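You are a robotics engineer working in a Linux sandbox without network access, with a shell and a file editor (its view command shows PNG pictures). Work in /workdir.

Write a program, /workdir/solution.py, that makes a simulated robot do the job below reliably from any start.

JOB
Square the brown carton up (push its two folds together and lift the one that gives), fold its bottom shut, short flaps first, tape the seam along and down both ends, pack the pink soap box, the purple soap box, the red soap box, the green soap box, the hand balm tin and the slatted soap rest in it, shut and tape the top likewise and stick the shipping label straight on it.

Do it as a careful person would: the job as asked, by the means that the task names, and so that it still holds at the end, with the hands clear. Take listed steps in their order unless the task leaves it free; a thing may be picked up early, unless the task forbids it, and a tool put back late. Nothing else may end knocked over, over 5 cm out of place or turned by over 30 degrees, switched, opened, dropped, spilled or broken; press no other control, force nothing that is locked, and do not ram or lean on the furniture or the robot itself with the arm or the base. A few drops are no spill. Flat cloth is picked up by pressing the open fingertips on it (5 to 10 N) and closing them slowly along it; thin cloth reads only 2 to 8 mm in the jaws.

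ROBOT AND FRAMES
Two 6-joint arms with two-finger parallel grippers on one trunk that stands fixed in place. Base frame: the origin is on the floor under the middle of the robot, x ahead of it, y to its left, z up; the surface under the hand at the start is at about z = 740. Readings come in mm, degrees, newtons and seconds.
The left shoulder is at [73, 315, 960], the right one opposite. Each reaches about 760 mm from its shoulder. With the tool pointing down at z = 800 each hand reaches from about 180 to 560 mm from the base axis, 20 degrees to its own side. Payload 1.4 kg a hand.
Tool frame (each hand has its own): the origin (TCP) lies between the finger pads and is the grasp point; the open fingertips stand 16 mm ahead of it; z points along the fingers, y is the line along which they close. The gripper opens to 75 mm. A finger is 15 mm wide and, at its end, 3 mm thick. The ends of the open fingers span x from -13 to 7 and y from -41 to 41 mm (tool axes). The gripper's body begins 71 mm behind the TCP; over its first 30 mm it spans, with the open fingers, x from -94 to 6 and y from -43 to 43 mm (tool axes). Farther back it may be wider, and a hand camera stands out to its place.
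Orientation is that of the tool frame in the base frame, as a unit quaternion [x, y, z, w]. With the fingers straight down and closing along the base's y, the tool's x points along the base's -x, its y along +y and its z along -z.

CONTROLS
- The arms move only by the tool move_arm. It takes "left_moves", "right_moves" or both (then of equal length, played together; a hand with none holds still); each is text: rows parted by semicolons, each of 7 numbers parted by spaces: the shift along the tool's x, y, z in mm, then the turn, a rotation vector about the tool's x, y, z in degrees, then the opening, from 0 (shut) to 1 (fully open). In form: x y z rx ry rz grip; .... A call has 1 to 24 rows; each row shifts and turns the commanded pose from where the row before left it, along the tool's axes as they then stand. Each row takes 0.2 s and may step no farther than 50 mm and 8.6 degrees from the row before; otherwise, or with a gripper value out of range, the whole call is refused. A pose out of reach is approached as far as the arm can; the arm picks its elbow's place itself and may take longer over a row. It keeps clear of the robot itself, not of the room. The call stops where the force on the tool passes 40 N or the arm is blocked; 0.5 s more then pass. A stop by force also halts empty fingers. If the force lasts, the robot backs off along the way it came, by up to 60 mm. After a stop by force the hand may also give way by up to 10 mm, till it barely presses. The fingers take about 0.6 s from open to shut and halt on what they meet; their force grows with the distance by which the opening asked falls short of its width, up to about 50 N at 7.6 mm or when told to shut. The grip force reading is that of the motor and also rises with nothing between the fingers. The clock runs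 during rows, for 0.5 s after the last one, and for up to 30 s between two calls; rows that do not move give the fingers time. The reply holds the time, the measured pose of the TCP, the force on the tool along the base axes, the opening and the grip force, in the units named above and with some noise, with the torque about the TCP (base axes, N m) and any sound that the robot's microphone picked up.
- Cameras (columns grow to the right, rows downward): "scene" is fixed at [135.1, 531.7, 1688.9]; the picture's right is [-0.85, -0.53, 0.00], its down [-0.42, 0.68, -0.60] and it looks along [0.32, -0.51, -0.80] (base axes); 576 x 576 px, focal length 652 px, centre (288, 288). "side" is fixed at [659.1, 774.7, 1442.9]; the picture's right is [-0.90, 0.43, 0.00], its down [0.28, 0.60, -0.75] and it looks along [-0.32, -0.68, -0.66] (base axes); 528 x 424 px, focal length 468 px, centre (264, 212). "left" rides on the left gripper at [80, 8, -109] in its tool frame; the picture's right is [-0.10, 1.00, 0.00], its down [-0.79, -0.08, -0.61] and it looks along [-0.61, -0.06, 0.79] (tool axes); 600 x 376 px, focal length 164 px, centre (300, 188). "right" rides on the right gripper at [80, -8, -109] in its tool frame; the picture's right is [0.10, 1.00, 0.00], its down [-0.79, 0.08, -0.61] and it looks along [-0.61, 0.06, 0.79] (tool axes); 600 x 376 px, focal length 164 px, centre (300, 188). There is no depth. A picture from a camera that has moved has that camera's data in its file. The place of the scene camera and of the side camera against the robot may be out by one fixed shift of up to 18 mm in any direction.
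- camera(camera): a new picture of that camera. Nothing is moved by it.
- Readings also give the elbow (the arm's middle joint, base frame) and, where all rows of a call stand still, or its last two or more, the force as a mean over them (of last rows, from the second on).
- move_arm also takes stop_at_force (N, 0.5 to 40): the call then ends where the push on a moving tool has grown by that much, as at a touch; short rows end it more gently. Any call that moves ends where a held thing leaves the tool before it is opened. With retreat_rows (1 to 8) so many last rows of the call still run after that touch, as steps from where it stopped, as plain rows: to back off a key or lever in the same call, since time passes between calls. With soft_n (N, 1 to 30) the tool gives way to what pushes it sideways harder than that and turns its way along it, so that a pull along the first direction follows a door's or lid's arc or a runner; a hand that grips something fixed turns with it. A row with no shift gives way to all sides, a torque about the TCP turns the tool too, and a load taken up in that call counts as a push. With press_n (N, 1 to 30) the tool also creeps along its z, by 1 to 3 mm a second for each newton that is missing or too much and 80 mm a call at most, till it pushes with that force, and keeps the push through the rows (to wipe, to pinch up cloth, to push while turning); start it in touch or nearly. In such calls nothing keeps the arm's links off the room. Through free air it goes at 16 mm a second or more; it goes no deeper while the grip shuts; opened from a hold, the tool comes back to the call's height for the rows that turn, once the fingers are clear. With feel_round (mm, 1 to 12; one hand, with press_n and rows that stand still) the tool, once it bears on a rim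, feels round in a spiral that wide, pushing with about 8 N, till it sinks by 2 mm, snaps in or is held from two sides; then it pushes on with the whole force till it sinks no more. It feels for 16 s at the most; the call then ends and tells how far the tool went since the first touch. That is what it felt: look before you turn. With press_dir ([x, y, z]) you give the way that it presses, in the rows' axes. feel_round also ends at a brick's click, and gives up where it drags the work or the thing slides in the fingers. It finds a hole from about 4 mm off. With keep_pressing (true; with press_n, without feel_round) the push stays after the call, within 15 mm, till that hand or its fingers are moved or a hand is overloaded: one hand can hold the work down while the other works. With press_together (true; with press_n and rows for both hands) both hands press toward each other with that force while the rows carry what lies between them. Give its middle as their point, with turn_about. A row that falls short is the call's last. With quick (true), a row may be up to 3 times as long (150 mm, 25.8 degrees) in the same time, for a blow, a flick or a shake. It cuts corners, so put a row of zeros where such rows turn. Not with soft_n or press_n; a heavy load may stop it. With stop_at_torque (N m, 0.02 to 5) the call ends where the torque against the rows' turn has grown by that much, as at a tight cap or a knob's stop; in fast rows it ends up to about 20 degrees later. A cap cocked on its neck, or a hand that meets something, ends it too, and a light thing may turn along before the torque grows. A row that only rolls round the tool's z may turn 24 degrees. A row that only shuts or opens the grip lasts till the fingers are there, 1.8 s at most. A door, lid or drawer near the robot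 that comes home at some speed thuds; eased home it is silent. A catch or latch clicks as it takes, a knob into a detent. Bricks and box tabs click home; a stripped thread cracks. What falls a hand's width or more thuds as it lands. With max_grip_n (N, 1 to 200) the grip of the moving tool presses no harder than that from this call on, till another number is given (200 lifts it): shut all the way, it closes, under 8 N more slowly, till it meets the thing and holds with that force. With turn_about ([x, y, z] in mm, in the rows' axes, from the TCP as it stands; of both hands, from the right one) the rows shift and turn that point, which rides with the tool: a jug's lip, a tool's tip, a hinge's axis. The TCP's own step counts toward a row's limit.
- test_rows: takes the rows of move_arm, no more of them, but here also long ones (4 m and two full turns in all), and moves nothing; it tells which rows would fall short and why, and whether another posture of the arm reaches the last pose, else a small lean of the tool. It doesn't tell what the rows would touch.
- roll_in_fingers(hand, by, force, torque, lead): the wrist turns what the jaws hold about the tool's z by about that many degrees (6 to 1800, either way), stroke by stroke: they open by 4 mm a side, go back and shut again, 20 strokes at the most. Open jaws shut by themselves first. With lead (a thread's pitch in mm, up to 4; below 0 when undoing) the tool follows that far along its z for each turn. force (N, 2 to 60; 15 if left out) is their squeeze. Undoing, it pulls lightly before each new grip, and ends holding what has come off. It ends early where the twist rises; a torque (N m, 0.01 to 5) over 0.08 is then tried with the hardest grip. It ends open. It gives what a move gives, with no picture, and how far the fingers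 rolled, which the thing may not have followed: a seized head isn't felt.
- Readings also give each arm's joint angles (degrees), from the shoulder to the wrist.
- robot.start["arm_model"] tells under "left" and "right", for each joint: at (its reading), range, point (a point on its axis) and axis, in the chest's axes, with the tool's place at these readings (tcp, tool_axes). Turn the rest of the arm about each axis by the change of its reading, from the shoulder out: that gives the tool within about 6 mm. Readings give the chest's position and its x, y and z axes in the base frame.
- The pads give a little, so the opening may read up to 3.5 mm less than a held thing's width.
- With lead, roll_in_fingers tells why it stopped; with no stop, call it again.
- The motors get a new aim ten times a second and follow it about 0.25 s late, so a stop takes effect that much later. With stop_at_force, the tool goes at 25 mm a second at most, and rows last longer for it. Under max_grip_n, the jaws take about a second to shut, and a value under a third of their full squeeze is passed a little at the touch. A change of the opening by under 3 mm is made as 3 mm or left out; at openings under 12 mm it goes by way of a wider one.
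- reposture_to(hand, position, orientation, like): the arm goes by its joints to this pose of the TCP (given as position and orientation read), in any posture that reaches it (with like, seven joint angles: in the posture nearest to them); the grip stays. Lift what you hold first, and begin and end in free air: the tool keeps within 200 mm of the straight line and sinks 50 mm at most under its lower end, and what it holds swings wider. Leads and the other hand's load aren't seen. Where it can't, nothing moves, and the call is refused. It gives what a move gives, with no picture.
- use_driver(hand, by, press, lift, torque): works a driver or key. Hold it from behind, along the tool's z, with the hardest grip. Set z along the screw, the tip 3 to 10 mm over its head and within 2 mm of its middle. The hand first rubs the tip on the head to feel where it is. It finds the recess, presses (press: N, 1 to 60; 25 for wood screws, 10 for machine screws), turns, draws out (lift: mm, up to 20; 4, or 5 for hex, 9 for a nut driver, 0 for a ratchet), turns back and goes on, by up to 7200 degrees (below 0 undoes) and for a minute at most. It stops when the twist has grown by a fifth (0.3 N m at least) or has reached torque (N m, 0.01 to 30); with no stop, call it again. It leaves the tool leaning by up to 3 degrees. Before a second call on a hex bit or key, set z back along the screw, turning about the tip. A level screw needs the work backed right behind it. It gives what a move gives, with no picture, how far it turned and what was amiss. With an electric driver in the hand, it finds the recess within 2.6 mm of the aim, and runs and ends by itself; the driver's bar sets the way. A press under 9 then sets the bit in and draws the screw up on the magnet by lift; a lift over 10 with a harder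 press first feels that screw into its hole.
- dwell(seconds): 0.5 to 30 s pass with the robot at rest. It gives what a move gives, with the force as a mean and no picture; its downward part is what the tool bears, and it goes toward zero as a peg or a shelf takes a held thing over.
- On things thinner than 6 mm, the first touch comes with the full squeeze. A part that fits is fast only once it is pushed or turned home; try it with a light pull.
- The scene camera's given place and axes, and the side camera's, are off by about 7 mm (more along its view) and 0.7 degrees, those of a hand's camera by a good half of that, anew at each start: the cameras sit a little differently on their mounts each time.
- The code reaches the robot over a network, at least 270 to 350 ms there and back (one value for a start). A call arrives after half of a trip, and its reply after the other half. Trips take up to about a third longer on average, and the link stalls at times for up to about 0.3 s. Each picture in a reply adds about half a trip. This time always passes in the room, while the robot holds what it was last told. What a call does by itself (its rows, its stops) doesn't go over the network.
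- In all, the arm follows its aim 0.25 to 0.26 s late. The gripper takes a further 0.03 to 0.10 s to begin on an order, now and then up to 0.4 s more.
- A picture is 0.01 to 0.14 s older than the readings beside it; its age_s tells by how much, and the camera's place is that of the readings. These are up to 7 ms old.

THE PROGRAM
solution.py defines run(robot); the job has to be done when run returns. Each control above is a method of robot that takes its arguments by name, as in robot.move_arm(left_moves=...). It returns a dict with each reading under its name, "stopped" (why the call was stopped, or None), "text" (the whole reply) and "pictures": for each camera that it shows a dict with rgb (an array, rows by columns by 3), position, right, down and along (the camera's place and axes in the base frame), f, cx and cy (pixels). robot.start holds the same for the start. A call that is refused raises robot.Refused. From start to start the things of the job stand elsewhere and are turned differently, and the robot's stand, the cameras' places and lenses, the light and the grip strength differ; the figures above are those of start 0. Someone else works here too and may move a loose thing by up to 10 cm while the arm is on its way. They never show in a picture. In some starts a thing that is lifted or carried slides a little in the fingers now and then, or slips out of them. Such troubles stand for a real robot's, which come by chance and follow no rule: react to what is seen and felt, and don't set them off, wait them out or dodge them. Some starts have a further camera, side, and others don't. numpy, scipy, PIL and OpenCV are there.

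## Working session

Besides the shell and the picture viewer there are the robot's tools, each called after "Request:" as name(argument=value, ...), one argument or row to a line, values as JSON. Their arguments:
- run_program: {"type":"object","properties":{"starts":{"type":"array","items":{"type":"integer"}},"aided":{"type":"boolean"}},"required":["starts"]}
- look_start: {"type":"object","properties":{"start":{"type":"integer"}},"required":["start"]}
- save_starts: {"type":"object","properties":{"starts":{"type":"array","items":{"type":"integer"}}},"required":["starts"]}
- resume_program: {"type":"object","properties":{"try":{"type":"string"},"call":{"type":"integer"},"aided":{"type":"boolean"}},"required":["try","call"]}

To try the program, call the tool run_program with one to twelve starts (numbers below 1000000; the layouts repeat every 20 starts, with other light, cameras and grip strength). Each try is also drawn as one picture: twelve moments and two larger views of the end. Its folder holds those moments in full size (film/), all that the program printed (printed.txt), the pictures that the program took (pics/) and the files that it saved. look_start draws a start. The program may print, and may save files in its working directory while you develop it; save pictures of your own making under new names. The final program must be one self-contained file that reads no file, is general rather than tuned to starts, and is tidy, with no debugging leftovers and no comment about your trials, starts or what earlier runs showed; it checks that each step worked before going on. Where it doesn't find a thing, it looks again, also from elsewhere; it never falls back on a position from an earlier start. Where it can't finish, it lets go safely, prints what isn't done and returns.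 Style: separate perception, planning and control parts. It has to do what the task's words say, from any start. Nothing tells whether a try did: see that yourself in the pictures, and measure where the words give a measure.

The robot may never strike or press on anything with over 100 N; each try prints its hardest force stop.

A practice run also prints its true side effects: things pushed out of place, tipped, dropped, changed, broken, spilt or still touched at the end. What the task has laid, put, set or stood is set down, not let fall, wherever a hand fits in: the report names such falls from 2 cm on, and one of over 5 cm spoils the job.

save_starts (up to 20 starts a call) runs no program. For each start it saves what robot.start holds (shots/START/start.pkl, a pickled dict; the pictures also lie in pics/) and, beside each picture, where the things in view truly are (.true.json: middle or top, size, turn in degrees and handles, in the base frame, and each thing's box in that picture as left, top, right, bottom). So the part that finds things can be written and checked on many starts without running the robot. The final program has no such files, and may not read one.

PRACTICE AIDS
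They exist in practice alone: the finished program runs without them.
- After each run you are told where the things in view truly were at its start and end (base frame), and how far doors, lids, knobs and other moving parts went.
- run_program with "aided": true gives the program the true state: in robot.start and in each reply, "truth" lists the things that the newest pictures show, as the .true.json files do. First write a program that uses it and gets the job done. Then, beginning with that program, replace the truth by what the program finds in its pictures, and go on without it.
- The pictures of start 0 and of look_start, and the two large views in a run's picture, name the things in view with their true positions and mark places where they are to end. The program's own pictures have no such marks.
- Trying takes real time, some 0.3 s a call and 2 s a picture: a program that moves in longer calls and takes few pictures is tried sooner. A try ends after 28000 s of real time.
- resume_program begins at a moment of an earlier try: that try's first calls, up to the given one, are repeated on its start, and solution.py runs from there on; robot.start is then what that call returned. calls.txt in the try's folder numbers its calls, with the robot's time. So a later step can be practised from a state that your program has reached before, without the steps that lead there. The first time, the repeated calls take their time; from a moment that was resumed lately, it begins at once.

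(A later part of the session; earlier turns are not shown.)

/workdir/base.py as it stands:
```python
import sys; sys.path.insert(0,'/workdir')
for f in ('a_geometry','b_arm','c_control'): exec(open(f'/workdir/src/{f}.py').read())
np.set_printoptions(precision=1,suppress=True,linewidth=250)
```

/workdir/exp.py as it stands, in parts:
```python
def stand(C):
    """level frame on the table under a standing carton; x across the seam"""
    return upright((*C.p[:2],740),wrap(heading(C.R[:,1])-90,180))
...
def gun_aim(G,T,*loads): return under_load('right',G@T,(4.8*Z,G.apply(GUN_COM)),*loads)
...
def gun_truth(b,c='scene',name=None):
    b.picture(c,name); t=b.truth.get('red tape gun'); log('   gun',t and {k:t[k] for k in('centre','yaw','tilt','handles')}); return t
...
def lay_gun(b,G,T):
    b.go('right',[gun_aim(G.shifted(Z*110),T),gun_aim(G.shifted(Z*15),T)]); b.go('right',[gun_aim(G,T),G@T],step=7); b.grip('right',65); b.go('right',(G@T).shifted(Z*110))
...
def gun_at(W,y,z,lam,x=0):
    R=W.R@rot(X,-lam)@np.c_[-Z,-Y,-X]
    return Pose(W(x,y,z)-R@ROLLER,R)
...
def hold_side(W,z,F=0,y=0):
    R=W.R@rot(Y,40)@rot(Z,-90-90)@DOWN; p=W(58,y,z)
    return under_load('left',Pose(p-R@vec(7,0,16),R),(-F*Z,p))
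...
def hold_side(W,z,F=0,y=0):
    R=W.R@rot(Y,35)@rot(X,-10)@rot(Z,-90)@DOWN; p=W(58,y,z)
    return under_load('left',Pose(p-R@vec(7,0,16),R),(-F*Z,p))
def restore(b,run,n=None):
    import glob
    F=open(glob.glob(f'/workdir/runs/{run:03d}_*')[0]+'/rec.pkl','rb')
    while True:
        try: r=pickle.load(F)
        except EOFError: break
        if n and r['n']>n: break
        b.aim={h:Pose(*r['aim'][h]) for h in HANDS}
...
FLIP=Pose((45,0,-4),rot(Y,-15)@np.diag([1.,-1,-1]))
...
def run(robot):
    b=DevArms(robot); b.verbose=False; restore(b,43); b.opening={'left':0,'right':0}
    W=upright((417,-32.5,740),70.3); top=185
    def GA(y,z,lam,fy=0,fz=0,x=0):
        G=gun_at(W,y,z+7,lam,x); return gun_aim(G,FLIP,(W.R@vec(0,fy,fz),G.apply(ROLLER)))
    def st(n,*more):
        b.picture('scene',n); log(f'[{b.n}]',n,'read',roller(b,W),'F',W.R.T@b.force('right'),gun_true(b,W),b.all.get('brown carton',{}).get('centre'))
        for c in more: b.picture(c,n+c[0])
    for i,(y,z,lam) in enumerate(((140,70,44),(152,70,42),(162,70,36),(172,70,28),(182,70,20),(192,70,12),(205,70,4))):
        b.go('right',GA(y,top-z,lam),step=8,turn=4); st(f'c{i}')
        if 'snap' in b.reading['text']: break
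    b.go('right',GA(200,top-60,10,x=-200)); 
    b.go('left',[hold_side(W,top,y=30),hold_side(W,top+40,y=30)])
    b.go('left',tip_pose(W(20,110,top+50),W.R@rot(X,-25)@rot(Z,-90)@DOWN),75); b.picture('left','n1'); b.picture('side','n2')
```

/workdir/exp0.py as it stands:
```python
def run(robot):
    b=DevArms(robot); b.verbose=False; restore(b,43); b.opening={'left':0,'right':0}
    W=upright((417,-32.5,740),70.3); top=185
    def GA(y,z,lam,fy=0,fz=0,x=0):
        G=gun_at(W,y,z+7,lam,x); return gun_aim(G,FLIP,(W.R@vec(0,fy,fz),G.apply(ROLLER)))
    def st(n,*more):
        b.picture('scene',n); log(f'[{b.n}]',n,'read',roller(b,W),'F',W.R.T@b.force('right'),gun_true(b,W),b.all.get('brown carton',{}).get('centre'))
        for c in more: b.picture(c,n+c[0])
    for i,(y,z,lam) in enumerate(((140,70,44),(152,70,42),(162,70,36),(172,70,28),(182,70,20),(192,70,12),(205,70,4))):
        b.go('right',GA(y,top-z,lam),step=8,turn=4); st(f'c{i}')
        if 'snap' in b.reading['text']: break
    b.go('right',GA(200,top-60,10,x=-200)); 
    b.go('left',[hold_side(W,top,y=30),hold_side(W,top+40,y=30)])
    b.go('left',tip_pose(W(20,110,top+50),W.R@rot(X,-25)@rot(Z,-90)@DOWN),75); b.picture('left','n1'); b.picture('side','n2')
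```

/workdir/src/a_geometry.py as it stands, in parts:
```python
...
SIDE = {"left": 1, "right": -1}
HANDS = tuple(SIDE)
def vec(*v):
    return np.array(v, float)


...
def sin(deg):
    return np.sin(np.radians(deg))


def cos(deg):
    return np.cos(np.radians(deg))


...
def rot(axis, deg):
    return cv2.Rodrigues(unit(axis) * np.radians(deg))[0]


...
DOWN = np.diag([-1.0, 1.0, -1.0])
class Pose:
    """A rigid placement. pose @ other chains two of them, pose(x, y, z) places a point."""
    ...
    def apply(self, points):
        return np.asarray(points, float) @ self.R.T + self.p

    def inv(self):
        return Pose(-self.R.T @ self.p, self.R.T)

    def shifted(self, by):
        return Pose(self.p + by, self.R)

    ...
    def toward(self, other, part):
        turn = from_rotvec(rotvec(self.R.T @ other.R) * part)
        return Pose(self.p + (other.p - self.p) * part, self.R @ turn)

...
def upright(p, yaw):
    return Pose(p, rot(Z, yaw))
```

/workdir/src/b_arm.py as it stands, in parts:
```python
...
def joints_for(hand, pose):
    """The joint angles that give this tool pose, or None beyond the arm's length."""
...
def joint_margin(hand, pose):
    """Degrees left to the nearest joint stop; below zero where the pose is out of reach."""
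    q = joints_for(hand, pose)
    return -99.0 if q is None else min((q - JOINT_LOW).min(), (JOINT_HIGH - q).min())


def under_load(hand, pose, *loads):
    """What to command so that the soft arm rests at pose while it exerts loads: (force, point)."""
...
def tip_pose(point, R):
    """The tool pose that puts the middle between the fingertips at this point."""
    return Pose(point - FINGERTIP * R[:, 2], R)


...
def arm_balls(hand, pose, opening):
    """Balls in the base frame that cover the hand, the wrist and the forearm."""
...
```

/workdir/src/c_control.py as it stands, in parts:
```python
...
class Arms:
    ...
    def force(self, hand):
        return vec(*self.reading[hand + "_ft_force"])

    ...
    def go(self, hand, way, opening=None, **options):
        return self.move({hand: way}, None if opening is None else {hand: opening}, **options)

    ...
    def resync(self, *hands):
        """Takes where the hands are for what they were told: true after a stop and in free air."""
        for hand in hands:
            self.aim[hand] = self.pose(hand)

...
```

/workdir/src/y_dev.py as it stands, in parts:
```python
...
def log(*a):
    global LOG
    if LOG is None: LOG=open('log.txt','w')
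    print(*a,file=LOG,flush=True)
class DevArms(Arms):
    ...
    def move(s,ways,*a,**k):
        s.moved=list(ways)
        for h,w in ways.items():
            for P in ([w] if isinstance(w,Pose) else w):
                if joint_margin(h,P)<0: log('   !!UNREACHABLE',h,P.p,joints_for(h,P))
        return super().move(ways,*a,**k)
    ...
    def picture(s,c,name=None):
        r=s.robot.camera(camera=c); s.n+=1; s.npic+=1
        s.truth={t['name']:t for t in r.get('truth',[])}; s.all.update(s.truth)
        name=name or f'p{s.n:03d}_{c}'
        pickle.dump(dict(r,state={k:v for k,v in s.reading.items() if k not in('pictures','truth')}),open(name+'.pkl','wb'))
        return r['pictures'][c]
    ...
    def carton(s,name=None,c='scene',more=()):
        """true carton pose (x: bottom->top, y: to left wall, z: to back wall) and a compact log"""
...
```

View /workdir/tmp/a.png

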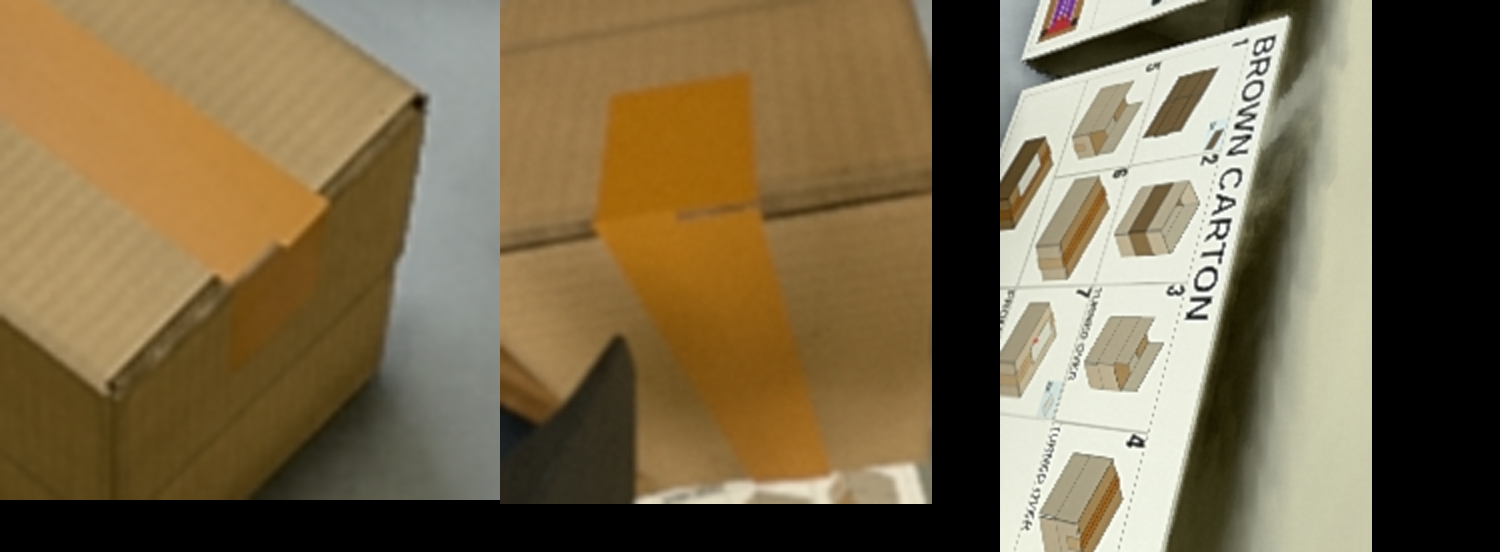

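```bash
cd /workdir; python3 - <<'E'
s=open('exp0.py').read()
i=s.index("    for i,(y,z,lam)")
s=s[:i]+'''    b.go('right',GA(140,top-70,46),step=8); b.go('right',GA(170,top-70,42),step=8); st('c')
    for i in range(1,12):
        b.go('right',GA(170,top-70+15*i,42),step=8,turn=4); sn='snap' in b.reading['text']; st(f'c{i}')
        if sn: break
    b.go('right',GA(170,top+40,30,x=-220)); 
    b.go('left',[hold_side(W,top,y=30),hold_side(W,top+40,y=30)])
    b.go('left',tip_pose(W(20,110,top+50),W.R@rot(X,-25)@rot(Z,-90)@DOWN),75); b.picture('left','n1')
'''
open('exp0.py','w').write(s)
E
cat lib1.py exp0.py > exp.py; ./mk; python3 dry.py 43| tail -1
```

```text
min arm gap (102, 324.8) min joint margin (18, 326.8) time 328.4
```

Request:
resume_program(
  try="043_start3",
  call=197,
  aided=true,
)

```text
start 3: the program ran to its end; ended at 345 s after 23 calls; force stops 0; side effects: pk gun is still touched; picture: runs/045_start3/film.png
truly, at the start (base frame, mm): pink soap box middle [342.0, 325.0, 766.0], turned -79.0 degrees; brown carton inside top [344.0, 58.0, 823.0], turned -88.0 degrees; purple soap box middle [355.0, 236.0, 766.0], turned -81.0 degrees; red soap box middle [454.0, 340.0, 766.0], turned -83.0 degrees; green soap box middle [467.0, 251.0, 766.0], turned -85.0 degrees; hand balm tin middle [553.0, 356.0, 763.0], turned -82.0 degrees; slatted soap rest middle [581.0, 267.0, 760.0], turned 8.0 degrees; shipping label middle [521.0, -464.0, 826.0], turned -95.0 degrees; brown carton back bottom flap middle [302.0, -103.0, 751.0], turned to 0.0 degrees (shut 90.0, open 0.0); brown carton back wall middle [394.0, -100.0, 751.0], turned to 178.0 degrees (shut 90.0, open 0.0); brown carton front bottom flap middle [297.0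, 57.0, 742.0], turned to 0.0 degrees (shut 90.0, open 0.0); brown carton left bottom flap middle [300.0, 87.0, 748.0], turned to 0.0 degrees (shut 90.0, open 0.0); brown carton right wall middle [395.0, -130.0, 745.0], turned to 2.0 degrees (shut 90.0, open 0.0); order board middle [460.0, 296.0, 745.0], turned -82.0 degrees; brown carton left wall middle [388.0, 90.0, 748.0], turned to 2.0 degrees (shut 90.0, open 0.0); brown carton back top flap middle [485.0, -97.0, 751.0], turned to 0.0 degrees (shut 90.0, open 0.0)
truly, at the end (base frame, mm): brown carton middle [389.0, -110.0, 871.0], turned -19.0 degrees; pink soap box middle [342.0, 325.0, 766.0], turned -79.0 degrees; brown carton inside top [416.0, -33.0, 916.0], turned -19.0 degrees; purple soap box middle [355.0, 236.0, 766.0], turned -81.0 degrees; red soap box middle [454.0, 340.0, 766.0], turned -83.0 degrees; green soap box middle [467.0, 251.0, 766.0], turned -85.0 degrees; hand balm tin middle [553.0, 356.0, 763.0], turned -82.0 degrees; slatted soap rest middle [581.0, 267.0, 760.0], turned 8.0 degrees; shipping label middle [521.0, -464.0, 826.0], turned -95.0 degrees; red tape gun middle [170.0, -173.0, 1120.0], turned -17.0 degrees; brown carton left bottom flap middle [350.0, -11.0, 918.0], turned to 90.0 degrees (shut 90.0, open 0.0); brown carton left wall middle [312.0, 3.0, 871.0], turned to 88.2 degrees (shut 90.0, open 0.0); brown carton back bottom flap middle [434.0, 5.0, 922.0], turned to 90.3 degrees (shut 90.0, open 0.0); brown carton front bottom flap middle [402.0, -72.0, 922.0], turned to 90.2 degrees (shut 90.0, open 0.0); brown carton back wall middle [447.0, 43.0, 871.0], turned to 91.8 degrees (shut 90.0, open 0.0); brown carton right bottom flap middle [486.0, -56.0, 918.0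], turned to 90.0 degrees (shut 90.0, open 0.0)
truly, parts that move: brown carton back bottom flap turns from 90 (shut) to 0 (open) degrees: 0 at the start, 0 to 90.3 on the way, 90.3 at the end; brown carton back wall turns from 90 (shut) to 0 (open) degrees: 178 at the start, 91.8 to 178 on the way, 91.8 at the end; brown carton front bottom flap turns from 90 (shut) to 0 (open) degrees: 0 at the start, 0 to 90.3 on the way, 90.2 at the end; brown carton left bottom flap turns from 90 (shut) to 0 (open) degrees: 0 at the start, 0 to 90.2 on the way, 90 at the end; brown carton right wall turns from 90 (shut) to 0 (open) degrees: 2 at the start, 2 to 2 on the way, 2 at the end; brown carton left wall turns from 90 (shut) to 0 (open) degrees: 2 at the start, 2 to 88.2 on the way, 88.2 at the end; brown carton back top flap turns from 90 (shut) to 0 (open) degrees: 0 at the start, 0 to 0 on the way, 0 at the end; brown carton right bottom flap turns from 90 (shut) to 0 (open) degrees: 90.1 at the start, 90 to 90.1 on the way, 90 at the end
```

```bash
cd /workdir; ./lg; ls runs/045_start3/*.pkl | wc -l; ./sh n1 c=1 s=2 box=180,20,420,240
```

```text
/workdir/runs/045_start3
[3] c read [ 1. 169.8 122.4] F [-0.8 -0.9 -5.1] true roller [ -1.9 149.4 113.3] blade [149.6 151.5] roll [188.4 226.2] lam 45 (read 42) [389.0, -109.0, 871.0]
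[5] c1 read [ 0.7 171. 138.2] F [ 1. -1.7 -5.8] true roller [ -1.6 151.8 128.9] blade [152. 167.1] roll [190.5 241.9] lam 45 (read 42) [389.0, -109.0, 871.0]
[7] c2 read [ 0.9 170.6 153. ] F [ 1. -0.4 -5.3] true roller [ -0.7 152.2 143.9] blade [152.3 182.1] roll [190.8 256.9] lam 45 (read 42) [389.0, -109.0, 871.0]
[9] c3 read [ 0.6 169.8 168.4] F [ 1.3 -0.6 -6.7] true roller [ -1.4 153.2 158.1] blade [153.1 196.3] roll [191.2 271.3] lam 45 (read 42) [389.0, -109.0, 871.0]
[11] c4 read [ 1.6 170.1 182.8] F [-0.5 -0.2 -5.2] true roller [ -0.1 151.8 174.1] blade [152.3 212.3] roll [191.4 286.8] lam 46 (read 42) [389.0, -109.0, 871.0]
[13] c5 read [ 1.7 171.1 198.5] F [-2. -0.6 -5.9] true roller [ -1.5 152.8 190.4] blade [153.3 228.6] roll [192.6 303. ] lam 46 (read 42) [389.0, -109.0, 871.0]
[15] c6 read [ 1.6 170.6 212.8] F [-0.6 -2.1 -5.9] true roller [ 0.5 153.1 204.1] blade [153.6 242.3] roll [192.7 316.8] lam 46 (read 42) [389.0, -109.0, 871.0]
[17] c7 read [ 1.6 171. 228.2] F [-1.9 -1.5 -5.4] true roller [ 0.5 153.1 220.1] blade [153.6 258.3] roll [192.7 332.8] lam 46 (read 42) [389.0, -109.0, 871.0]
 TEXT[18] ['heard: snap']
[19] c8 read [ 1.7 170.3 243.8] F [-1.1 -1. -5.9] true roller [ -0.7 153.1 235.4] blade [153.7 273.6] roll [192.9 348. ] lam 46 (read 42) [389.0, -109.0, 871.0]
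 !!UNREACHABLE right [ 128.4 -156.3 1158.6] [147.8 -50.3 113.1 97.3 -79.1 36.6]
11
```

View /workdir/tmp/a.png

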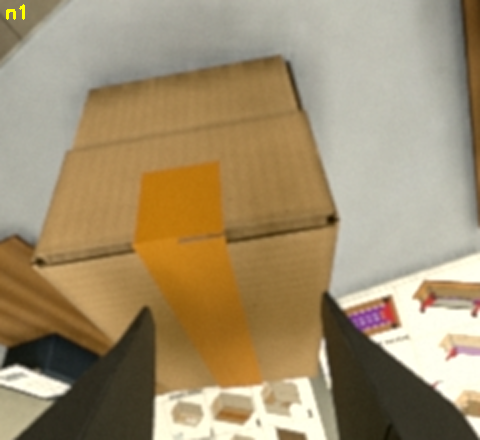

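```bash
cd /workdir
python3 - <<'E'
s=open('exp0.py').read()
i=s.index("    b.go('right',GA(140,top-70,46)")
s=s[:i]+'''    b.go('right',GA(138,top-45,46,-4),step=8); st('c')
    for lam in range(42,5,-4):
        b.go('right',GA(138,top-45,lam,-4),step=8,turn=4); sn='snap' in b.reading['text']; st(f'c{lam}')
        if sn: break
    b.go('right',[GA(170,top-45,20),GA(170,top-30,10,x=-200)]); 
    b.go('left',[hold_side(W,top,y=30),hold_side(W,top+40,y=30)])
    b.go('left',tip_pose(W(20,110,top+50),W.R@rot(X,-25)@rot(Z,-90)@DOWN),75); b.picture('left','n1')
'''
open('exp0.py','w').write(s)
E
cat lib1.py exp0.py > exp.py; ./mk; python3 dry.py 43| tail -1
```

```text
min arm gap (82, 325.0) min joint margin (22, 327.4) time 328.4
```

Request:
resume_program(
  try="043_start3",
  call=197,
  aided=true,
)

```text
start 3: the program ran to its end; ended at 334 s after 10 calls; force stops 0; side effects: pk gun is still touched; picture: runs/046_start3/film.png
truly, at the start (base frame, mm): pink soap box middle [342.0, 325.0, 766.0], turned -79.0 degrees; brown carton inside top [344.0, 58.0, 823.0], turned -88.0 degrees; purple soap box middle [355.0, 236.0, 766.0], turned -81.0 degrees; red soap box middle [454.0, 340.0, 766.0], turned -83.0 degrees; green soap box middle [467.0, 251.0, 766.0], turned -85.0 degrees; hand balm tin middle [553.0, 356.0, 763.0], turned -82.0 degrees; slatted soap rest middle [581.0, 267.0, 760.0], turned 8.0 degrees; shipping label middle [521.0, -464.0, 826.0], turned -95.0 degrees; brown carton back bottom flap middle [302.0, -103.0, 751.0], turned to 0.0 degrees (shut 90.0, open 0.0); brown carton back wall middle [394.0, -100.0, 751.0], turned to 178.0 degrees (shut 90.0, open 0.0); brown carton front bottom flap middle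 [297.0, 57.0, 742.0], turned to 0.0 degrees (shut 90.0, open 0.0); brown carton left bottom flap middle [300.0, 87.0, 748.0], turned to 0.0 degrees (shut 90.0, open 0.0); brown carton right wall middle [395.0, -130.0, 745.0], turned to 2.0 degrees (shut 90.0, open 0.0); order board middle [460.0, 296.0, 745.0], turned -82.0 degrees; brown carton left wall middle [388.0, 90.0, 748.0], turned to 2.0 degrees (shut 90.0, open 0.0); brown carton back top flap middle [485.0, -97.0, 751.0], turned to 0.0 degrees (shut 90.0, open 0.0)
truly, at the end (base frame, mm): brown carton middle [389.0, -110.0, 871.0], turned -19.0 degrees; pink soap box middle [342.0, 325.0, 766.0], turned -79.0 degrees; brown carton inside top [416.0, -33.0, 916.0], turned -19.0 degrees; purple soap box middle [355.0, 236.0, 766.0], turned -81.0 degrees; red soap box middle [454.0, 340.0, 766.0], turned -83.0 degrees; green soap box middle [467.0, 251.0, 766.0], turned -85.0 degrees; hand balm tin middle [553.0, 356.0, 763.0], turned -82.0 degrees; slatted soap rest middle [581.0, 267.0, 760.0], turned 8.0 degrees; shipping label middle [521.0, -464.0, 826.0], turned -95.0 degrees; red tape gun middle [214.0, -171.0, 1039.0], turned -20.0 degrees; brown carton left bottom flap middle [350.0, -12.0, 918.0], turned to 90.1 degrees (shut 90.0, open 0.0); brown carton left wall middle [312.0, 3.0, 871.0], turned to 88.3 degrees (shut 90.0, open 0.0); brown carton back bottom flap middle [434.0, 4.0, 922.0], turned to 90.3 degrees (shut 90.0, open 0.0); brown carton front bottom flap middle [402.0, -72.0, 922.0], turned to 90.3 degrees (shut 90.0, open 0.0); brown carton back wall middle [447.0, 43.0, 871.0], turned to 91.7 degrees (shut 90.0, open 0.0); brown carton right bottom flap middle [486.0, -56.0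, 918.0], turned to 90.0 degrees (shut 90.0, open 0.0)
truly, parts that move: brown carton back bottom flap turns from 90 (shut) to 0 (open) degrees: 0 at the start, 0 to 90.3 on the way, 90.3 at the end; brown carton back wall turns from 90 (shut) to 0 (open) degrees: 178 at the start, 91.7 to 178 on the way, 91.7 at the end; brown carton front bottom flap turns from 90 (shut) to 0 (open) degrees: 0 at the start, 0 to 90.3 on the way, 90.3 at the end; brown carton left bottom flap turns from 90 (shut) to 0 (open) degrees: 0 at the start, 0 to 90.2 on the way, 90.1 at the end; brown carton right wall turns from 90 (shut) to 0 (open) degrees: 2 at the start, 2 to 2 on the way, 2 at the end; brown carton left wall turns from 90 (shut) to 0 (open) degrees: 2 at the start, 2 to 88.3 on the way, 88.3 at the end; brown carton back top flap turns from 90 (shut) to 0 (open) degrees: 0 at the start, 0 to 0 on the way, 0 at the end; brown carton right bottom flap turns from 90 (shut) to 0 (open) degrees: 90.1 at the start, 90 to 90.1 on the way, 90 at the end
```

```bash
cd /workdir; ./lg;  ./sh n1 c=1 s=2 box=180,20,420,240
```

```text
/workdir/runs/046_start3
[2] c read [ -0.3 140.2 144.3] F [ 1. 5.2 -2.7] true roller [ 0.3 126. 135. ] blade [128.2 173.1] roll [170.8 245.7] lam 48 (read 45) [389.0, -109.0, 871.0]
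[4] c42 read [ 1.5 139.4 146.3] F [ 1.1 5.6 -5.7] true roller [ 0.7 124.8 136.8] blade [124.7 175. ] roll [162.6 250.1] lam 45 (read 42) [389.0, -109.0, 871.0]
 TEXT[5] ['heard: snap']
[6] c38 read [ 2. 138.6 149.2] F [ 1.5 4.4 -6.5] true roller [ -0.1 126.9 137.6] blade [123.8 175.6] roll [155.9 253.4] lam 40 (read 38) [389.0, -109.0, 871.0]
```

View /workdir/tmp/a.png

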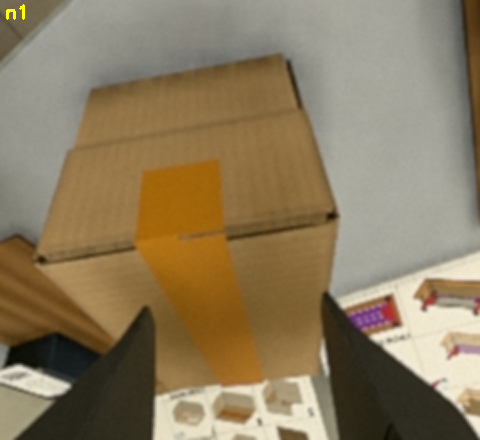

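```bash
cd /workdir
cat > tmp/g5.py <<'E'
exec(open('/workdir/base.py').read())
def drive(W,th,z,tau,flip,side=0):
    # tips on wall x=-83.4, tip line horizontal at th=0
    R=W.R@rot(X,th)@rot(Y,tau)@np.c_[-Z,Y,X]@rot(Z,flip)
    lead=vec(7,0,16) if (R[:,0]@W.R[:,0])>0 else vec(-13,0,16)
    return Pose(W(-83.4,0,z)-R@lead,R)
for psi in (62,70,80):
 for xc,yc in ((417,-33),(380,0),(440,20)):
  W=upright((xc,yc,740),psi); res=[]
  for flip in (0,180):
   for sense in (1,-1):
    for t0 in (25,35,45):
     for mid in (-30,-15,0,15,30):
      m=[];low=[];prev=None;jump=0
      for th in range(0,181,15):
        z=np.interp(th,(0,30,150,180),(115,175,150,70))
        P=drive(W,sense*th,z,t0*cos(th)+mid*sin(th),flip); m.append(joint_margin('right',P)); q=joints_for('right',P)
        if q is not None and prev is not None: jump=max(jump,np.abs(q-prev).max())
        prev=q
        B=arm_balls('right',P,75); low.append((B[:,2]-B[:,3]).min()-740)
      res.append((round(min(m)),flip,sense,t0,mid,'low',round(min(low)),'jump',round(jump)))
  res.sort(key=lambda r:-r[0]); print(psi,xc,yc,res[:3])
E
python3 tmp/g5.py
```

```text
62 417 -33 [(-21, 0, 1, 45, 0, 'low', 52, 'jump', 62), (-21, 180, -1, 45, 0, 'low', 59, 'jump', 61), (-23, 180, -1, 45, -15, 'low', 59, 'jump', 83)]
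62 380 0 [(-31, 0, 1, 45, 0, 'low', 52, 'jump', 51), (-31, 180, -1, 45, -15, 'low', 59, 'jump', 61), (-31, 180, -1, 45, 0, 'low', 59, 'jump', 49)]
62 440 20 [(-30, 0, 1, 45, -30, 'low', 52, 'jump', 45), (-30, 0, 1, 45, -15, 'low', 52, 'jump', 43), (-30, 0, 1, 45, 0, 'low', 52, 'jump', 44)]
70 417 -33 [(-13, 0, 1, 35, 0, 'low', 31, 'jump', 67), (-13, 0, 1, 45, 0, 'low', 52, 'jump', 89), (-13, 180, -1, 35, 0, 'low', 42, 'jump', 66)]
70 380 0 [(-20, 180, -1, 45, 0, 'low', 59, 'jump', 68), (-21, 0, 1, 35, 0, 'low', 31, 'jump', 49), (-21, 0, 1, 45, 0, 'low', 52, 'jump', 70)]
70 440 20 [(-18, 0, 1, 45, -15, 'low', 52, 'jump', 53), (-18, 0, 1, 45, 0, 'low', 52, 'jump', 61), (-18, 0, 1, 45, 15, 'low', 52, 'jump', 87)]
80 417 -33 [(0, 0, 1, 25, 0, 'low', 11, 'jump', 91), (0, 0, 1, 35, 0, 'low', 31, 'jump', 78), (0, 0, 1, 45, 0, 'low', 52, 'jump', 134)]
80 380 0 [(-7, 0, 1, 35, 0, 'low', 31, 'jump', 87), (-7, 0, 1, 45, 0, 'low', 52, 'jump', 96), (-7, 180, -1, 35, 0, 'low', 42, 'jump', 86)]
80 440 20 [(-3, 0, 1, 45, 0, 'low', 52, 'jump', 97), (-3, 180, -1, 45, 0, 'low', 59, 'jump', 96), (-4, 0, 1, 45, -15, 'low', 52, 'jump', 72)]
```

```bash
cd /workdir; cat > tmp/g5.py <<'E'
exec(open('/workdir/base.py').read())
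def drive(W,h,th,z,tau):
    s=SIDE[h]
    R=W.R@rot(Z,0 if s<0 else 180)@rot(X,th)@rot(Y,tau)@np.c_[-Z,Y,X]
    lead=vec(7,0,16) if (R[:,0]@W.R[:,0])*s<0 else vec(-13,0,16)
    return Pose(W(s*83.4,0,z)-R@lead,R)
for h in HANDS:
 for psi in (62,70,80):
  for xc,yc in ((417,-33),(400,20)):
   W=upright((xc,yc,740),psi); res=[]
   for th0 in range(-180,180,15):
    # dynamic programme over tilt
    taus=np.arange(-60,61,10); best=None
    for k,th in enumerate(range(0,181,15)):
        z=np.interp(th,(0,30,150,180),(115,175,150,70)); row=[]
        for t in taus:
            P=drive(W,h,th0+th,z,t); m=joint_margin(h,P); q=joints_for(h,P)
            B=arm_balls(h,P,75); low=(B[:,2]-B[:,3]).min()-740
            row.append((min(m,(low-(45 if th in(0,180) else 70))),q))
        if best is None: best=[(m,[t],q) for (m,q),t in zip(row,taus)]
        else:
            new=[]
            for i,(m,q) in enumerate(row):
                c=[(min(m,best[j][0]),best[j][1]+[taus[i]],q) for j in range(max(0,i-1),min(len(taus),i+2)) if q is not None and best[j][2] is not None and np.abs(q-best[j][2]).max()<40]
                new.append(max(c,key=lambda r:r[0]) if c else (-99,[],q))
            best=new
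    b=max(best,key=lambda r:r[0]); res.append((round(b[0]),th0,[int(x) for x in b[1]]))
   res.sort(key=lambda r:-r[0]); print(h,psi,xc,yc,res[:2])
E
python3 tmp/g5.py
```

```text
left 62 417 -33 [(-99, -180, []), (-99, -165, [])]
left 62 400 20 [(-99, -180, []), (-99, -165, [])]
left 70 417 -33 [(-63, 105, [-10, -10, -20, -30, -40, -50, -60, -60, -60, -60, -50, -40, -30]), (-91, 120, [-10, -20, -30, -40, -50, -60, -60, -60, -60, -50, -40, -30, -20])]
left 70 400 20 [(-74, 105, [-10, -10, -20, -30, -40, -50, -60, -60, -60, -60, -60, -50, -40]), (-99, -180, [])]
left 80 417 -33 [(-32, -105, [-20, -10, 0, 0, 0, 0, 0, 0, 0, 0, 0, 0, 0]), (-36, -120, [-30, -20, -10, 0, 0, 0, 0, 0, 0, 0, 0, 0, 0])]
left 80 400 20 [(-58, 105, [-20, -30, -40, -50, -60, -60, -60, -60, -60, -50, -40, -30, -20]), (-61, -90, [10, 10, 10, 10, 10, 10, 10, 20, 20, 20, 30, 20, 10])]
right 62 417 -33 [(-20, 15, [30, 20, 10, 10, 0, 0, -10, -20, -30, -40, -50, -60, -60]), (-20, 30, [30, 20, 10, 0, 0, -10, -20, -30, -40, -50, -60, -60, -60])]
right 62 400 20 [(-27, -30, [50, 40, 30, 20, 10, 10, 10, 0, -10, -20, -30, -40, -50]), (-28, -15, [40, 30, 20, 10, 10, 10, 0, -10, -20, -30, -40, -50, -40])]
right 70 417 -33 [(-11, 30, [20, 10, 0, 0, 0, -10, -20, -30, -40, -50, -60, -60, -60]), (-11, 45, [10, 10, 0, 0, -10, -20, -30, -40, -50, -60, -60, -60, -60])]
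right 70 400 20 [(-17, -15, [40, 30, 20, 10, 0, 0, 0, 0, -10, -20, -30, -40, -40]), (-19, 0, [30, 20, 10, 0, 0, 0, -10, -20, -30, -40, -50, -60, -60])]
right 80 417 -33 [(-9, 45, [0, 0, 0, -10, -20, -30, -40, -50, -60, -60, -60, -60, -60]), (-16, 60, [0, 0, -10, -20, -30, -40, -50, -60, -60, -60, -60, -60, -60])]
right 80 400 20 [(-4, 0, [30, 20, 10, 10, 10, 0, 0, -10, -20, -30, -40, -50, -50]), (-9, -15, [40, 30, 20, 10, 10, 10, 0, -10, -20, -30, -40, -50, -60])]
```

```bash
cd /workdir; cat old/quarter1.py | head -40; cat > tmp/g6.py <<'E'
exec(open('/workdir/base.py').read())
def hand(W,h,th,z,tau,spin,half=83.4,dx=0):
    s=SIDE[h]
    R=W.R@rot(Z,0 if s<0 else 180)@rot(X,-s*th)@rot(Y,tau)@np.c_[-Z,Y,X]@rot(Z,spin)
    return tip_pose(W(s*half,dx,z),R)
for psi in (62,70,80):
  for xc,yc in ((417,-33),):
   W=upright((xc,yc,740),psi)
   for h in HANDS:
    for sense in (1,-1):
     res=[]
     for th0 in range(-180,180,15):
      for tau in (45,55):
       for spin in (0,180,90,-90):
        m=[];low=[];prev=None
        for th,z in ((0,113),(20,165),(45,180),(70,160),(90,80)):
            P=hand(W,h,th0+sense*th,z,tau,spin); q=joints_for(h,P); m.append(joint_margin(h,P))
            if q is None or (prev is not None and np.abs(q-prev).max()>70): m.append(-99); break
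            prev=q
            B=arm_balls(h,P,50); low.append((B[:,2]-B[:,3]).min()-740-40); 
        res.append((round(min(m+low)),th0,tau,spin,round(min(m)),round(min(low+[99]))))
     res.sort(key=lambda r:-r[0]); print(psi,xc,yc,h,sense,res[:3])
E
python3 tmp/g6.py
```

```text
def hold_R(h,c,p):
    s=SIDE[h]; u=vec(cos(p),0,-sin(p)); z=u*sin(c)-s*Y*cos(c); y=-np.cross(Y,u)*s
    return np.c_[np.cross(y,z),y,z]
def quarter(b,C0,ext0,goal,yaw1,at=(10,15),c=32,F=11,W=60):
    """C0: level pose at the middle of the walls; ext0=(far,near,down,up) extents"""
    far,near,down,up=ext0
    def C(t,clear):
        th=90*t; low=far*sin(th)+down*cos(th)
        xy=C0.p[:2]+(vec(*goal)-C0.p[:2])*t
        return Pose((*xy,740+low+clear),rot(Z,C0.yaw+(yaw1-C0.yaw)*t)@rot(Y,th))
    p0={}
    def H(h,C,out,F=0):
        s=SIDE[h]; R=C.R@hold_R(h,c,p0[h]); pt=C(at[0],s*(113.7+out),at[1])
        P=Pose(pt-R@vec(-8,0,16),R)
        return under_load(h,P,-s*F*C.R[:,1],pt)
    for h in HANDS:
        o=[]
        for p0[h] in range(10,60,3): o.append((min(joint_margin(h,P) for P in [H(h,C0,25),H(h,C0,0,F),H(h,C(.7,15),0,F),H(h,C(1,15),0,F),H(h,C(1,0),50)]),p0[h]))
        log(h,max(o)); p0[h]=max(o)[1]
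    def both(L,**k): return b.move({h:[f(h) for f in L] for h in HANDS},**k)
    both([lambda h:H(h,C0,45).shifted(Z*90)],openings={'left':W,'right':W})
    both([lambda h:H(h,C0,25)]); b.resync(*HANDS)
    both([lambda h:H(h,C0,0),lambda h:H(h,C0,0,F)],step=10); b.see('q0')
    both([lambda h:H(h,C(0,15),0,F)],step=5); b.see('qa')
    both([(lambda h,t=t:H(h,C(t,15),0,F)) for t in np.linspace(0,.15,3)],step=15,turn=5); b.see('qb')
    both([(lambda h,t=t:H(h,C(t,15),0,F)) for t in np.linspace(.15,.5,5)],step=15,turn=5); b.see('q1')
    both([(lambda h,t=t:H(h,C(t,15),0,F)) for t in np.linspace(.5,1,7)],step=15,turn=5); b.see('q2')
    both([lambda h:H(h,C(1,1),0,F)],step=7); b.see('q3')
    both([lambda h:H(h,C(1,1),3),lambda h:H(h,C(1,1),25)],step=8); b.see('q4')
    both([lambda h:H(h,C(1,1),40)]); b.see('q5')
def run(robot):
    b=DevArms(robot)
    b.go('right',tip_pose(vec(389,-230,980),DOWN))
    quarter(b,upright((389,-54,823.5),0),(131,131,83.5,83.5),(380,-20),0)
62 417 -33 left 1 [(-1, -90, 45, 180, -1, 23), (-8, -90, 55, 180, -8, 23), (-17, -90, 45, 0, -17, 23)]
62 417 -33 left -1 [(-10, 0, 45, 180, -5, -10), (-12, 0, 55, 180, -12, -10), (-22, 0, 45, 0, -22, -10)]
62 417 -33 right 1 [(20, -60, 55, 0, 20, 25), (19, -45, 55, 0, 25, 19), (17, -45, 45, 0, 17, 19)]
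62 417 -33 right -1 [(20, 45, 55, 90, 20, 27), (20, 60, 45, 0, 20, 24), (19, 45, 55, 0, 23, 19)]
70 417 -33 left 1 [(7, -75, 45, 180, 7, 18), (6, -75, 55, 180, 6, 29), (2, -75, 45, 0, 2, 31)]
70 417 -33 left -1 [(-1, 15, 55, 180, 0, -1), (-4, 15, 45, 0, -4, 4), (-6, 15, 45, 180, 2, -6)]
70 417 -33 right 1 [(17, -45, 55, 0, 17, 19), (16, -60, 55, 0, 16, 25), (16, -45, 45, 0, 16, 19)]
70 417 -33 right -1 [(18, 45, 45, 90, 18, 22), (15, 30, 55, 0, 15, 15), (15, 45, 45, 0, 15, 19)]
80 417 -33 left 1 [(5, -75, 45, 180, 5, 18), (5, -60, 45, 180, 5, 9), (1, -75, 55, 180, 1, 29)]
80 417 -33 left -1 [(-3, 30, 45, 180, 1, -3), (-6, 15, 45, 180, -1, -6), (-6, 15, 55, 180, -6, -1)]
80 417 -33 right 1 [(17, -60, 55, 90, 17, 22), (15, -60, 45, 90, 16, 15), (14, -60, 55, 0, 14, 25)]
80 417 -33 right -1 [(10, 30, 55, 0, 10, 15), (4, 45, 45, 90, 4, 22), (3, 45, 55, 180, 3, 16)]
```

```bash
cd /workdir; cat > tmp/g7.py <<'E'
exec(open('/workdir/base.py').read())
def drive(W,th,z,tau):
    R=W.R@rot(X,th)@rot(Y,tau)@np.c_[-Z,Y,X]
    lead=vec(7,0,16) if (R[:,0]@W.R[:,0])>0 else vec(-13,0,16)
    return Pose(W(-83.4,0,z)-R@lead,R)
h='right'
for psi0,psi1 in ((70,70),(70,85),(70,100),(62,90)):
  for xc,yc in ((400,-30),(400,20),(370,0)):
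   res=[]
   for sense in (1,-1):
    for th0 in ((-20,0,20) if sense>0 else (160,180,200)):
     taus=np.arange(-35,46,5); best=None
     for k,th in enumerate(range(0,181,15)):
        t=th/180; W=upright((417+(xc-417)*t,-33+(yc+33)*t,740),psi0+(psi1-psi0)*t)
        z=np.interp(th,(0,30,150,180),(105,170,160,80)); row=[]
        for t in taus:
            P=drive(W,th0+sense*th,z,t); m=joint_margin(h,P); q=joints_for(h,P)
            B=arm_balls(h,P,75); low=(B[:,2]-B[:,3]).min()-740
            row.append((min(m,(low-(30 if th in(0,180) else 60))),q))
        if best is None: best=[(m,[t],q) for (m,q),t in zip(row,taus)]
        else:
            new=[]
            for i,(m,q) in enumerate(row):
                c=[(min(m,best[j][0]),best[j][1]+[taus[i]],q) for j in range(max(0,i-3),min(len(taus),i+4)) if q is not None and best[j][2] is not None and np.abs(q-best[j][2]).max()<45]
                new.append(max(c,key=lambda r:r[0]) if c else (-99,[],q))
            best=new
     b=max(best,key=lambda r:r[0]); res.append((round(b[0]),sense,th0,[int(x) for x in b[1]]))
   res.sort(key=lambda r:-r[0]); print(psi0,psi1,xc,yc,res[:2])
E
python3 tmp/g7.py
```

```text
70 70 400 -30 [(-11, -1, 160, [-35, -35, -30, -15, 0, 5, 0, 0, 5, 0, 5, 20, 25]), (-11, -1, 180, [-35, -35, -35, -35, -25, -10, 5, 5, 5, 0, 10, 20, 25])]
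70 70 400 20 [(-11, -1, 160, [-35, -35, -30, -15, 0, 5, 0, 0, 0, 0, 5, 20, 25]), (-11, -1, 180, [-35, -35, -35, -35, -25, -10, 5, 5, 5, 0, 5, 20, 25])]
70 70 370 0 [(-13, -1, 160, [-35, -35, -30, -15, 0, 5, 0, 0, 5, 0, 5, 20, 25]), (-14, -1, 180, [-35, -35, -35, -35, -25, -10, 5, 5, 5, 0, 5, 20, 25])]
70 85 400 -30 [(-2, 1, 0, [30, 25, 10, 5, 5, 5, 10, -5, -20, -35, -35, -35, -35]), (-4, 1, -20, [35, 25, 10, 10, 5, 5, 5, 5, -5, -20, -35, -35, -35])]
70 85 400 20 [(-3, 1, 0, [30, 25, 10, 5, 5, 5, 10, -5, -20, -35, -35, -35, -35]), (-4, 1, -20, [35, 25, 10, 10, 5, 5, 5, 5, -5, -20, -35, -35, -35])]
70 85 370 0 [(-6, 1, 0, [30, 25, 10, 5, 5, 5, 10, -5, -20, -35, -35, -35, -35]), (-7, 1, -20, [35, 25, 10, 10, 5, 5, 5, 5, -5, -20, -35, -35, -35])]
70 100 400 -30 [(3, 1, 0, [30, 25, 10, 5, 5, 0, 0, -15, -30, -35, -35, -35, -35]), (-4, 1, -20, [35, 25, 10, 5, 5, 0, 0, 0, -15, -30, -35, -35, -35])]
70 100 400 20 [(3, 1, 0, [30, 25, 10, 5, 5, 0, 0, -15, -30, -35, -35, -35, -35]), (-4, 1, -20, [35, 25, 10, 5, 5, 0, 5, 0, -15, -30, -35, -35, -35])]
70 100 370 0 [(0, 1, 0, [30, 25, 10, 5, 5, 0, 0, -15, -30, -35, -35, -35, -35]), (-4, 1, -20, [35, 25, 10, 5, 5, 0, 5, 0, -15, -30, -35, -35, -35])]
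62 90 400 -30 [(-2, 1, 0, [30, 25, 10, 5, 5, 5, 10, -5, -20, -35, -35, -35, -35]), (-4, 1, -20, [45, 30, 15, 10, 5, 5, 5, 5, -5, -20, -35, -35, -35])]
62 90 400 20 [(-4, 1, -20, [45, 30, 15, 10, 5, 5, 5, 0, -5, -20, -35, -35, -35]), (-4, 1, 0, [25, 20, 5, 5, 5, 5, 10, -5, -20, -35, -35, -35, -35])]
62 90 370 0 [(-6, 1, -20, [45, 30, 15, 10, 5, 5, 5, 0, -5, -20, -35, -35, -35]), (-7, 1, 0, [25, 20, 5, 5, 5, 5, 10, -5, -20, -35, -35, -35, -35])]
```

```bash
cd /workdir; cat >> lib1.py <<'E'
def quarter(b,W,z0,z1,far,goal,F=11,tag='q'):
    """W on the table under the grip point; x = squeeze axis. z0,z1 grip heights; turn top toward -y"""
    half=83.4
    def H(h,t,up,out=0,F=0):
        s=SIDE[h]; th=90*t; V=upright(W.p+(goal.p-W.p)*t,W.yaw+(goal.yaw-W.yaw)*t)
        z=z0*cos(th)+z1*sin(th)+up
        if h=='right': R=V.R@rot(X,th-50)@rot(Y,45)@np.c_[-Z,Y,X]; lead=vec(7,0,16)
        else: R=V.R@rot(Z,180)@rot(X,-25)@rot(Y,45)@np.c_[-Z,Y,X]; lead=vec(7,0,16)
        pt=V(s*(half+out),0,z)
        return under_load(h,Pose(pt-R@lead,R),(-s*F*V.R[:,0],pt))
    def both(L,**k): return b.move({h:[f(h) for f in L] for h in HANDS},**k)
    def st(n):
        log(n,'F',[W.R.T@b.force(h) for h in HANDS]); C=b.carton(tag+n); C and log('      axes',C.R[:,0],C.R[:,1])
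    both([lambda h:H(h,0,110,50),lambda h:H(h,0,0,25)],openings={'left':0,'right':65}); b.resync(*HANDS)
    both([lambda h:H(h,0,0),lambda h:H(h,0,0,0,F)],step=10); st('0')
    both([lambda h:H(h,0,15,0,F)],step=7); st('1')
    both([(lambda h,t=t:H(h,t,15,0,F)) for t in np.linspace(0,.5,7)[1:]],step=20); st('2')
    both([(lambda h,t=t:H(h,t,15,0,F)) for t in np.linspace(.5,1,7)[1:]],step=20); st('3')
    both([lambda h:H(h,1,0,0,F)],step=7); st('4')
    both([lambda h:H(h,1,0,3),lambda h:H(h,1,0,25)],step=10); both([lambda h:H(h,1,60,50)]); st('5')
E
cat > exp0.py <<'E'
def run(robot):
    b=DevArms(robot); b.verbose=False; restore(b,43); b.opening={'left':0,'right':0}
    W=upright((417,-32.5,740),70.3); top=185
    def GA(y,z,lam,fy=0,fz=0,x=0):
        G=gun_at(W,y,z+7,lam,x); return gun_aim(G,FLIP,(W.R@vec(0,fy,fz),G.apply(ROLLER)))
    b.go('right',GA(138,top-60,46,-4),step=8); b.go('right',GA(138,top-60,34,-4),step=8,turn=4)
    b.go('right',[GA(175,top-55,25),GA(170,top-20,10,x=-190)]); 
    b.go('left',[hold_side(W,top,y=30),hold_side(W,top+60,y=30,),hold_side(W,top+60,y=30).shifted(vec(-80,120,0))])
    G1=upright((354,-282,780),-85)
    up=gun_at(W,0,top-20,0,x=-230); mid=G1.shifted(Z*170).toward(up,.4)
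    b.go('right',[gun_aim(G,FLIP) for G in (up,mid,G1.shifted(Z*170))],step=30)
    lay_gun(b,G1,FLIP); gun_truth(b,name='g1')
    b.go('right',tip_pose(vec(330,-260,1000),DOWN)); C=b.carton('a'); W=stand(C) if C else W
    quarter(b,W,125,113.4,0,upright((400,0,740),75))
E
cat lib1.py exp0.py > exp.py; ./mk; python3 dry.py 43
```

```text
   gun None
   !!UNREACHABLE left [470.6  96.8 989.7] None
   !!UNREACHABLE left [462.2  73.2 879.7] None
   !!UNREACHABLE left [453.7  49.7 879.7] None
   !!UNREACHABLE left [453.7  49.7 879.7] None
0 F [array([-0.7, -1.4, 23.2]), array([-0.1,  5.2, -1.6])]
   !!UNREACHABLE left [453.7  49.7 894.7] None
1 F [array([-0.7, -1.4, 23.2]), array([-0.1,  5.2, -1.6])]
   !!UNREACHABLE left [451.8  52.7 908.5] None
   !!UNREACHABLE left [449.8  55.6 919.8] None
   !!UNREACHABLE left [447.8  58.6 928.6] None
   !!UNREACHABLE left [445.8  61.5 934.7] None
   !!UNREACHABLE left [443.8  64.4 937.9] None
   !!UNREACHABLE left [441.8  67.4 938.3] None
2 F [array([-0.7, -1.4, 23.2]), array([-0.1,  5.2, -1.6])]
   !!UNREACHABLE left [439.8  70.3 935.8] None
   !!UNREACHABLE left [437.8  73.2 930.4] None
   !!UNREACHABLE left [435.9  76.2 922.3] None
   !!UNREACHABLE left [433.9  79.1 911.6] None
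   !!UNREACHABLE left [428.7  57.2 909.7] [-19.3  63.7  34.4 103.6 -53.6  86.1]
   !!UNREACHABLE left [426.9  60.2 894.4] [-19.   61.5  42.2  97.9 -53.6  85.9]
3 F [array([-0.7, -1.4, 23.2]), array([-0.1,  5.2, -1.6])]
   !!UNREACHABLE left [427.   60.2 879.4] [-19.   61.7  45.3  94.7 -53.6  85.9]
4 F [array([-0.7, -1.4, 23.2]), array([-0.1,  5.2, -1.6])]
   !!UNREACHABLE left [430.6  87.8 868.1] [-17.7  61.8  45.1  95.6 -46.1  86.4]
   !!UNREACHABLE left [436.3 109.1 868.1] [-15.1  62.8  43.4  98.7 -45.   89.9]
   !!UNREACHABLE left [442.8 133.2 928.1] None
5 F [array([-0.7, -1.4, 23.2]), array([-0.1,  5.2, -1.6])]
min arm gap (103, 342.4) min joint margin (-99, 336.0) time 345.0
```

```bash
cd /workdir; cat > tmp/g8.py <<'E'
exec(open('/workdir/base.py').read())
for psi,xc,yc in ((62,430,-33),(70,417,-33),(80,400,0),(70,450,0)):
  W=upright((xc,yc,740),psi); res=[]
  for th in range(-105,1,15):
    for tau in (35,45,55):
      for spin in (0,30,-30,60,-60,90,-90,180):
        R=W.R@rot(Z,180)@rot(X,th)@rot(Y,tau)@np.c_[-Z,Y,X]@rot(Z,spin); m=[];c=[]
        for z,out in ((70,0),(180,0),(220,50)):
            P=tip_pose(W(83.4+out,0,z),R); m.append(joint_margin('left',P)); B=arm_balls('left',P,0)
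            L=W.inv().apply(B[:,:3]); far=np.linalg.norm(B[:,:3]-P(0,0,16),axis=1)>30
            c.append(min((L[:,0]-B[:,3])[far].min()-83.4+10,(L[:,2]-B[:,3]).min()-45))
        res.append((round(min(m+c)),th,tau,spin,round(min(m)),round(min(c))))
  res.sort(key=lambda r:-r[0]); print(psi,xc,yc,res[:4])
E
python3 tmp/g8.py
```

```text
62 430 -33 [(-38, 0, 35, 90, -38, 22), (-46, 0, 45, 90, -46, 22), (-47, 0, 55, 60, -47, -2), (-51, 0, 55, 90, -51, 17)]
70 417 -33 [(-3, 0, 45, 180, -3, 12), (-7, 0, 45, 0, -7, -3), (-8, 0, 35, 180, -7, -8), (-8, 0, 55, 180, -2, -8)]
80 400 0 [(12, 0, 45, 180, 14, 12), (8, 0, 35, -30, 8, 16), (7, 0, 35, 0, 10, 7), (7, 0, 45, -60, 7, 15)]
70 450 0 [(-17, 0, 45, 30, -17, 1), (-18, 0, 55, 30, -11, -18), (-26, 0, 35, 30, -26, 16), (-43, 0, 35, 90, -43, 22)]
```

```bash
cd /workdir; sed -i 's/range(-105,1,15)/range(0,106,15)/' tmp/g8.py; python3 tmp/g8.py
```

```text
62 430 -33 [(17, 30, 55, -90, 26, 17), (16, 30, 45, -90, 16, 22), (15, 30, 45, -60, 20, 15), (13, 45, 55, -90, 43, 13)]
70 417 -33 [(22, 30, 45, -90, 36, 22), (21, 30, 35, -90, 29, 21), (17, 30, 55, -90, 40, 17), (17, 45, 55, -90, 48, 17)]
80 400 0 [(22, 15, 35, -90, 25, 22), (22, 15, 45, -90, 28, 22), (22, 30, 45, -90, 41, 22), (21, 15, 35, -60, 26, 21)]
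70 450 0 [(22, 30, 45, -90, 25, 22), (17, 30, 55, -90, 32, 17), (17, 45, 55, -90, 45, 17), (15, 30, 45, -60, 28, 15)]
```

```bash
cd /workdir; python3 - <<'E'
s=open('lib1.py').read()
s=s.replace("R=V.R@rot(Z,180)@rot(X,-25)@rot(Y,45)@np.c_[-Z,Y,X]; lead=vec(7,0,16)","R=V.R@rot(Z,180)@rot(X,35)@rot(Y,45)@np.c_[-Z,Y,X]@rot(Z,-70); lead=min((vec(x,y,16) for x in (7,-13) for y in (3,-3)),key=lambda c:(R@c)@V.R[:,0])")
open('lib1.py','w').write(s)
E
cat lib1.py exp0.py > exp.py; ./mk; python3 dry.py 43 | grep -v '^. F'
```

```text
   gun None
min arm gap (111, 321.8) min joint margin (4, 326.8) time 344.6
```

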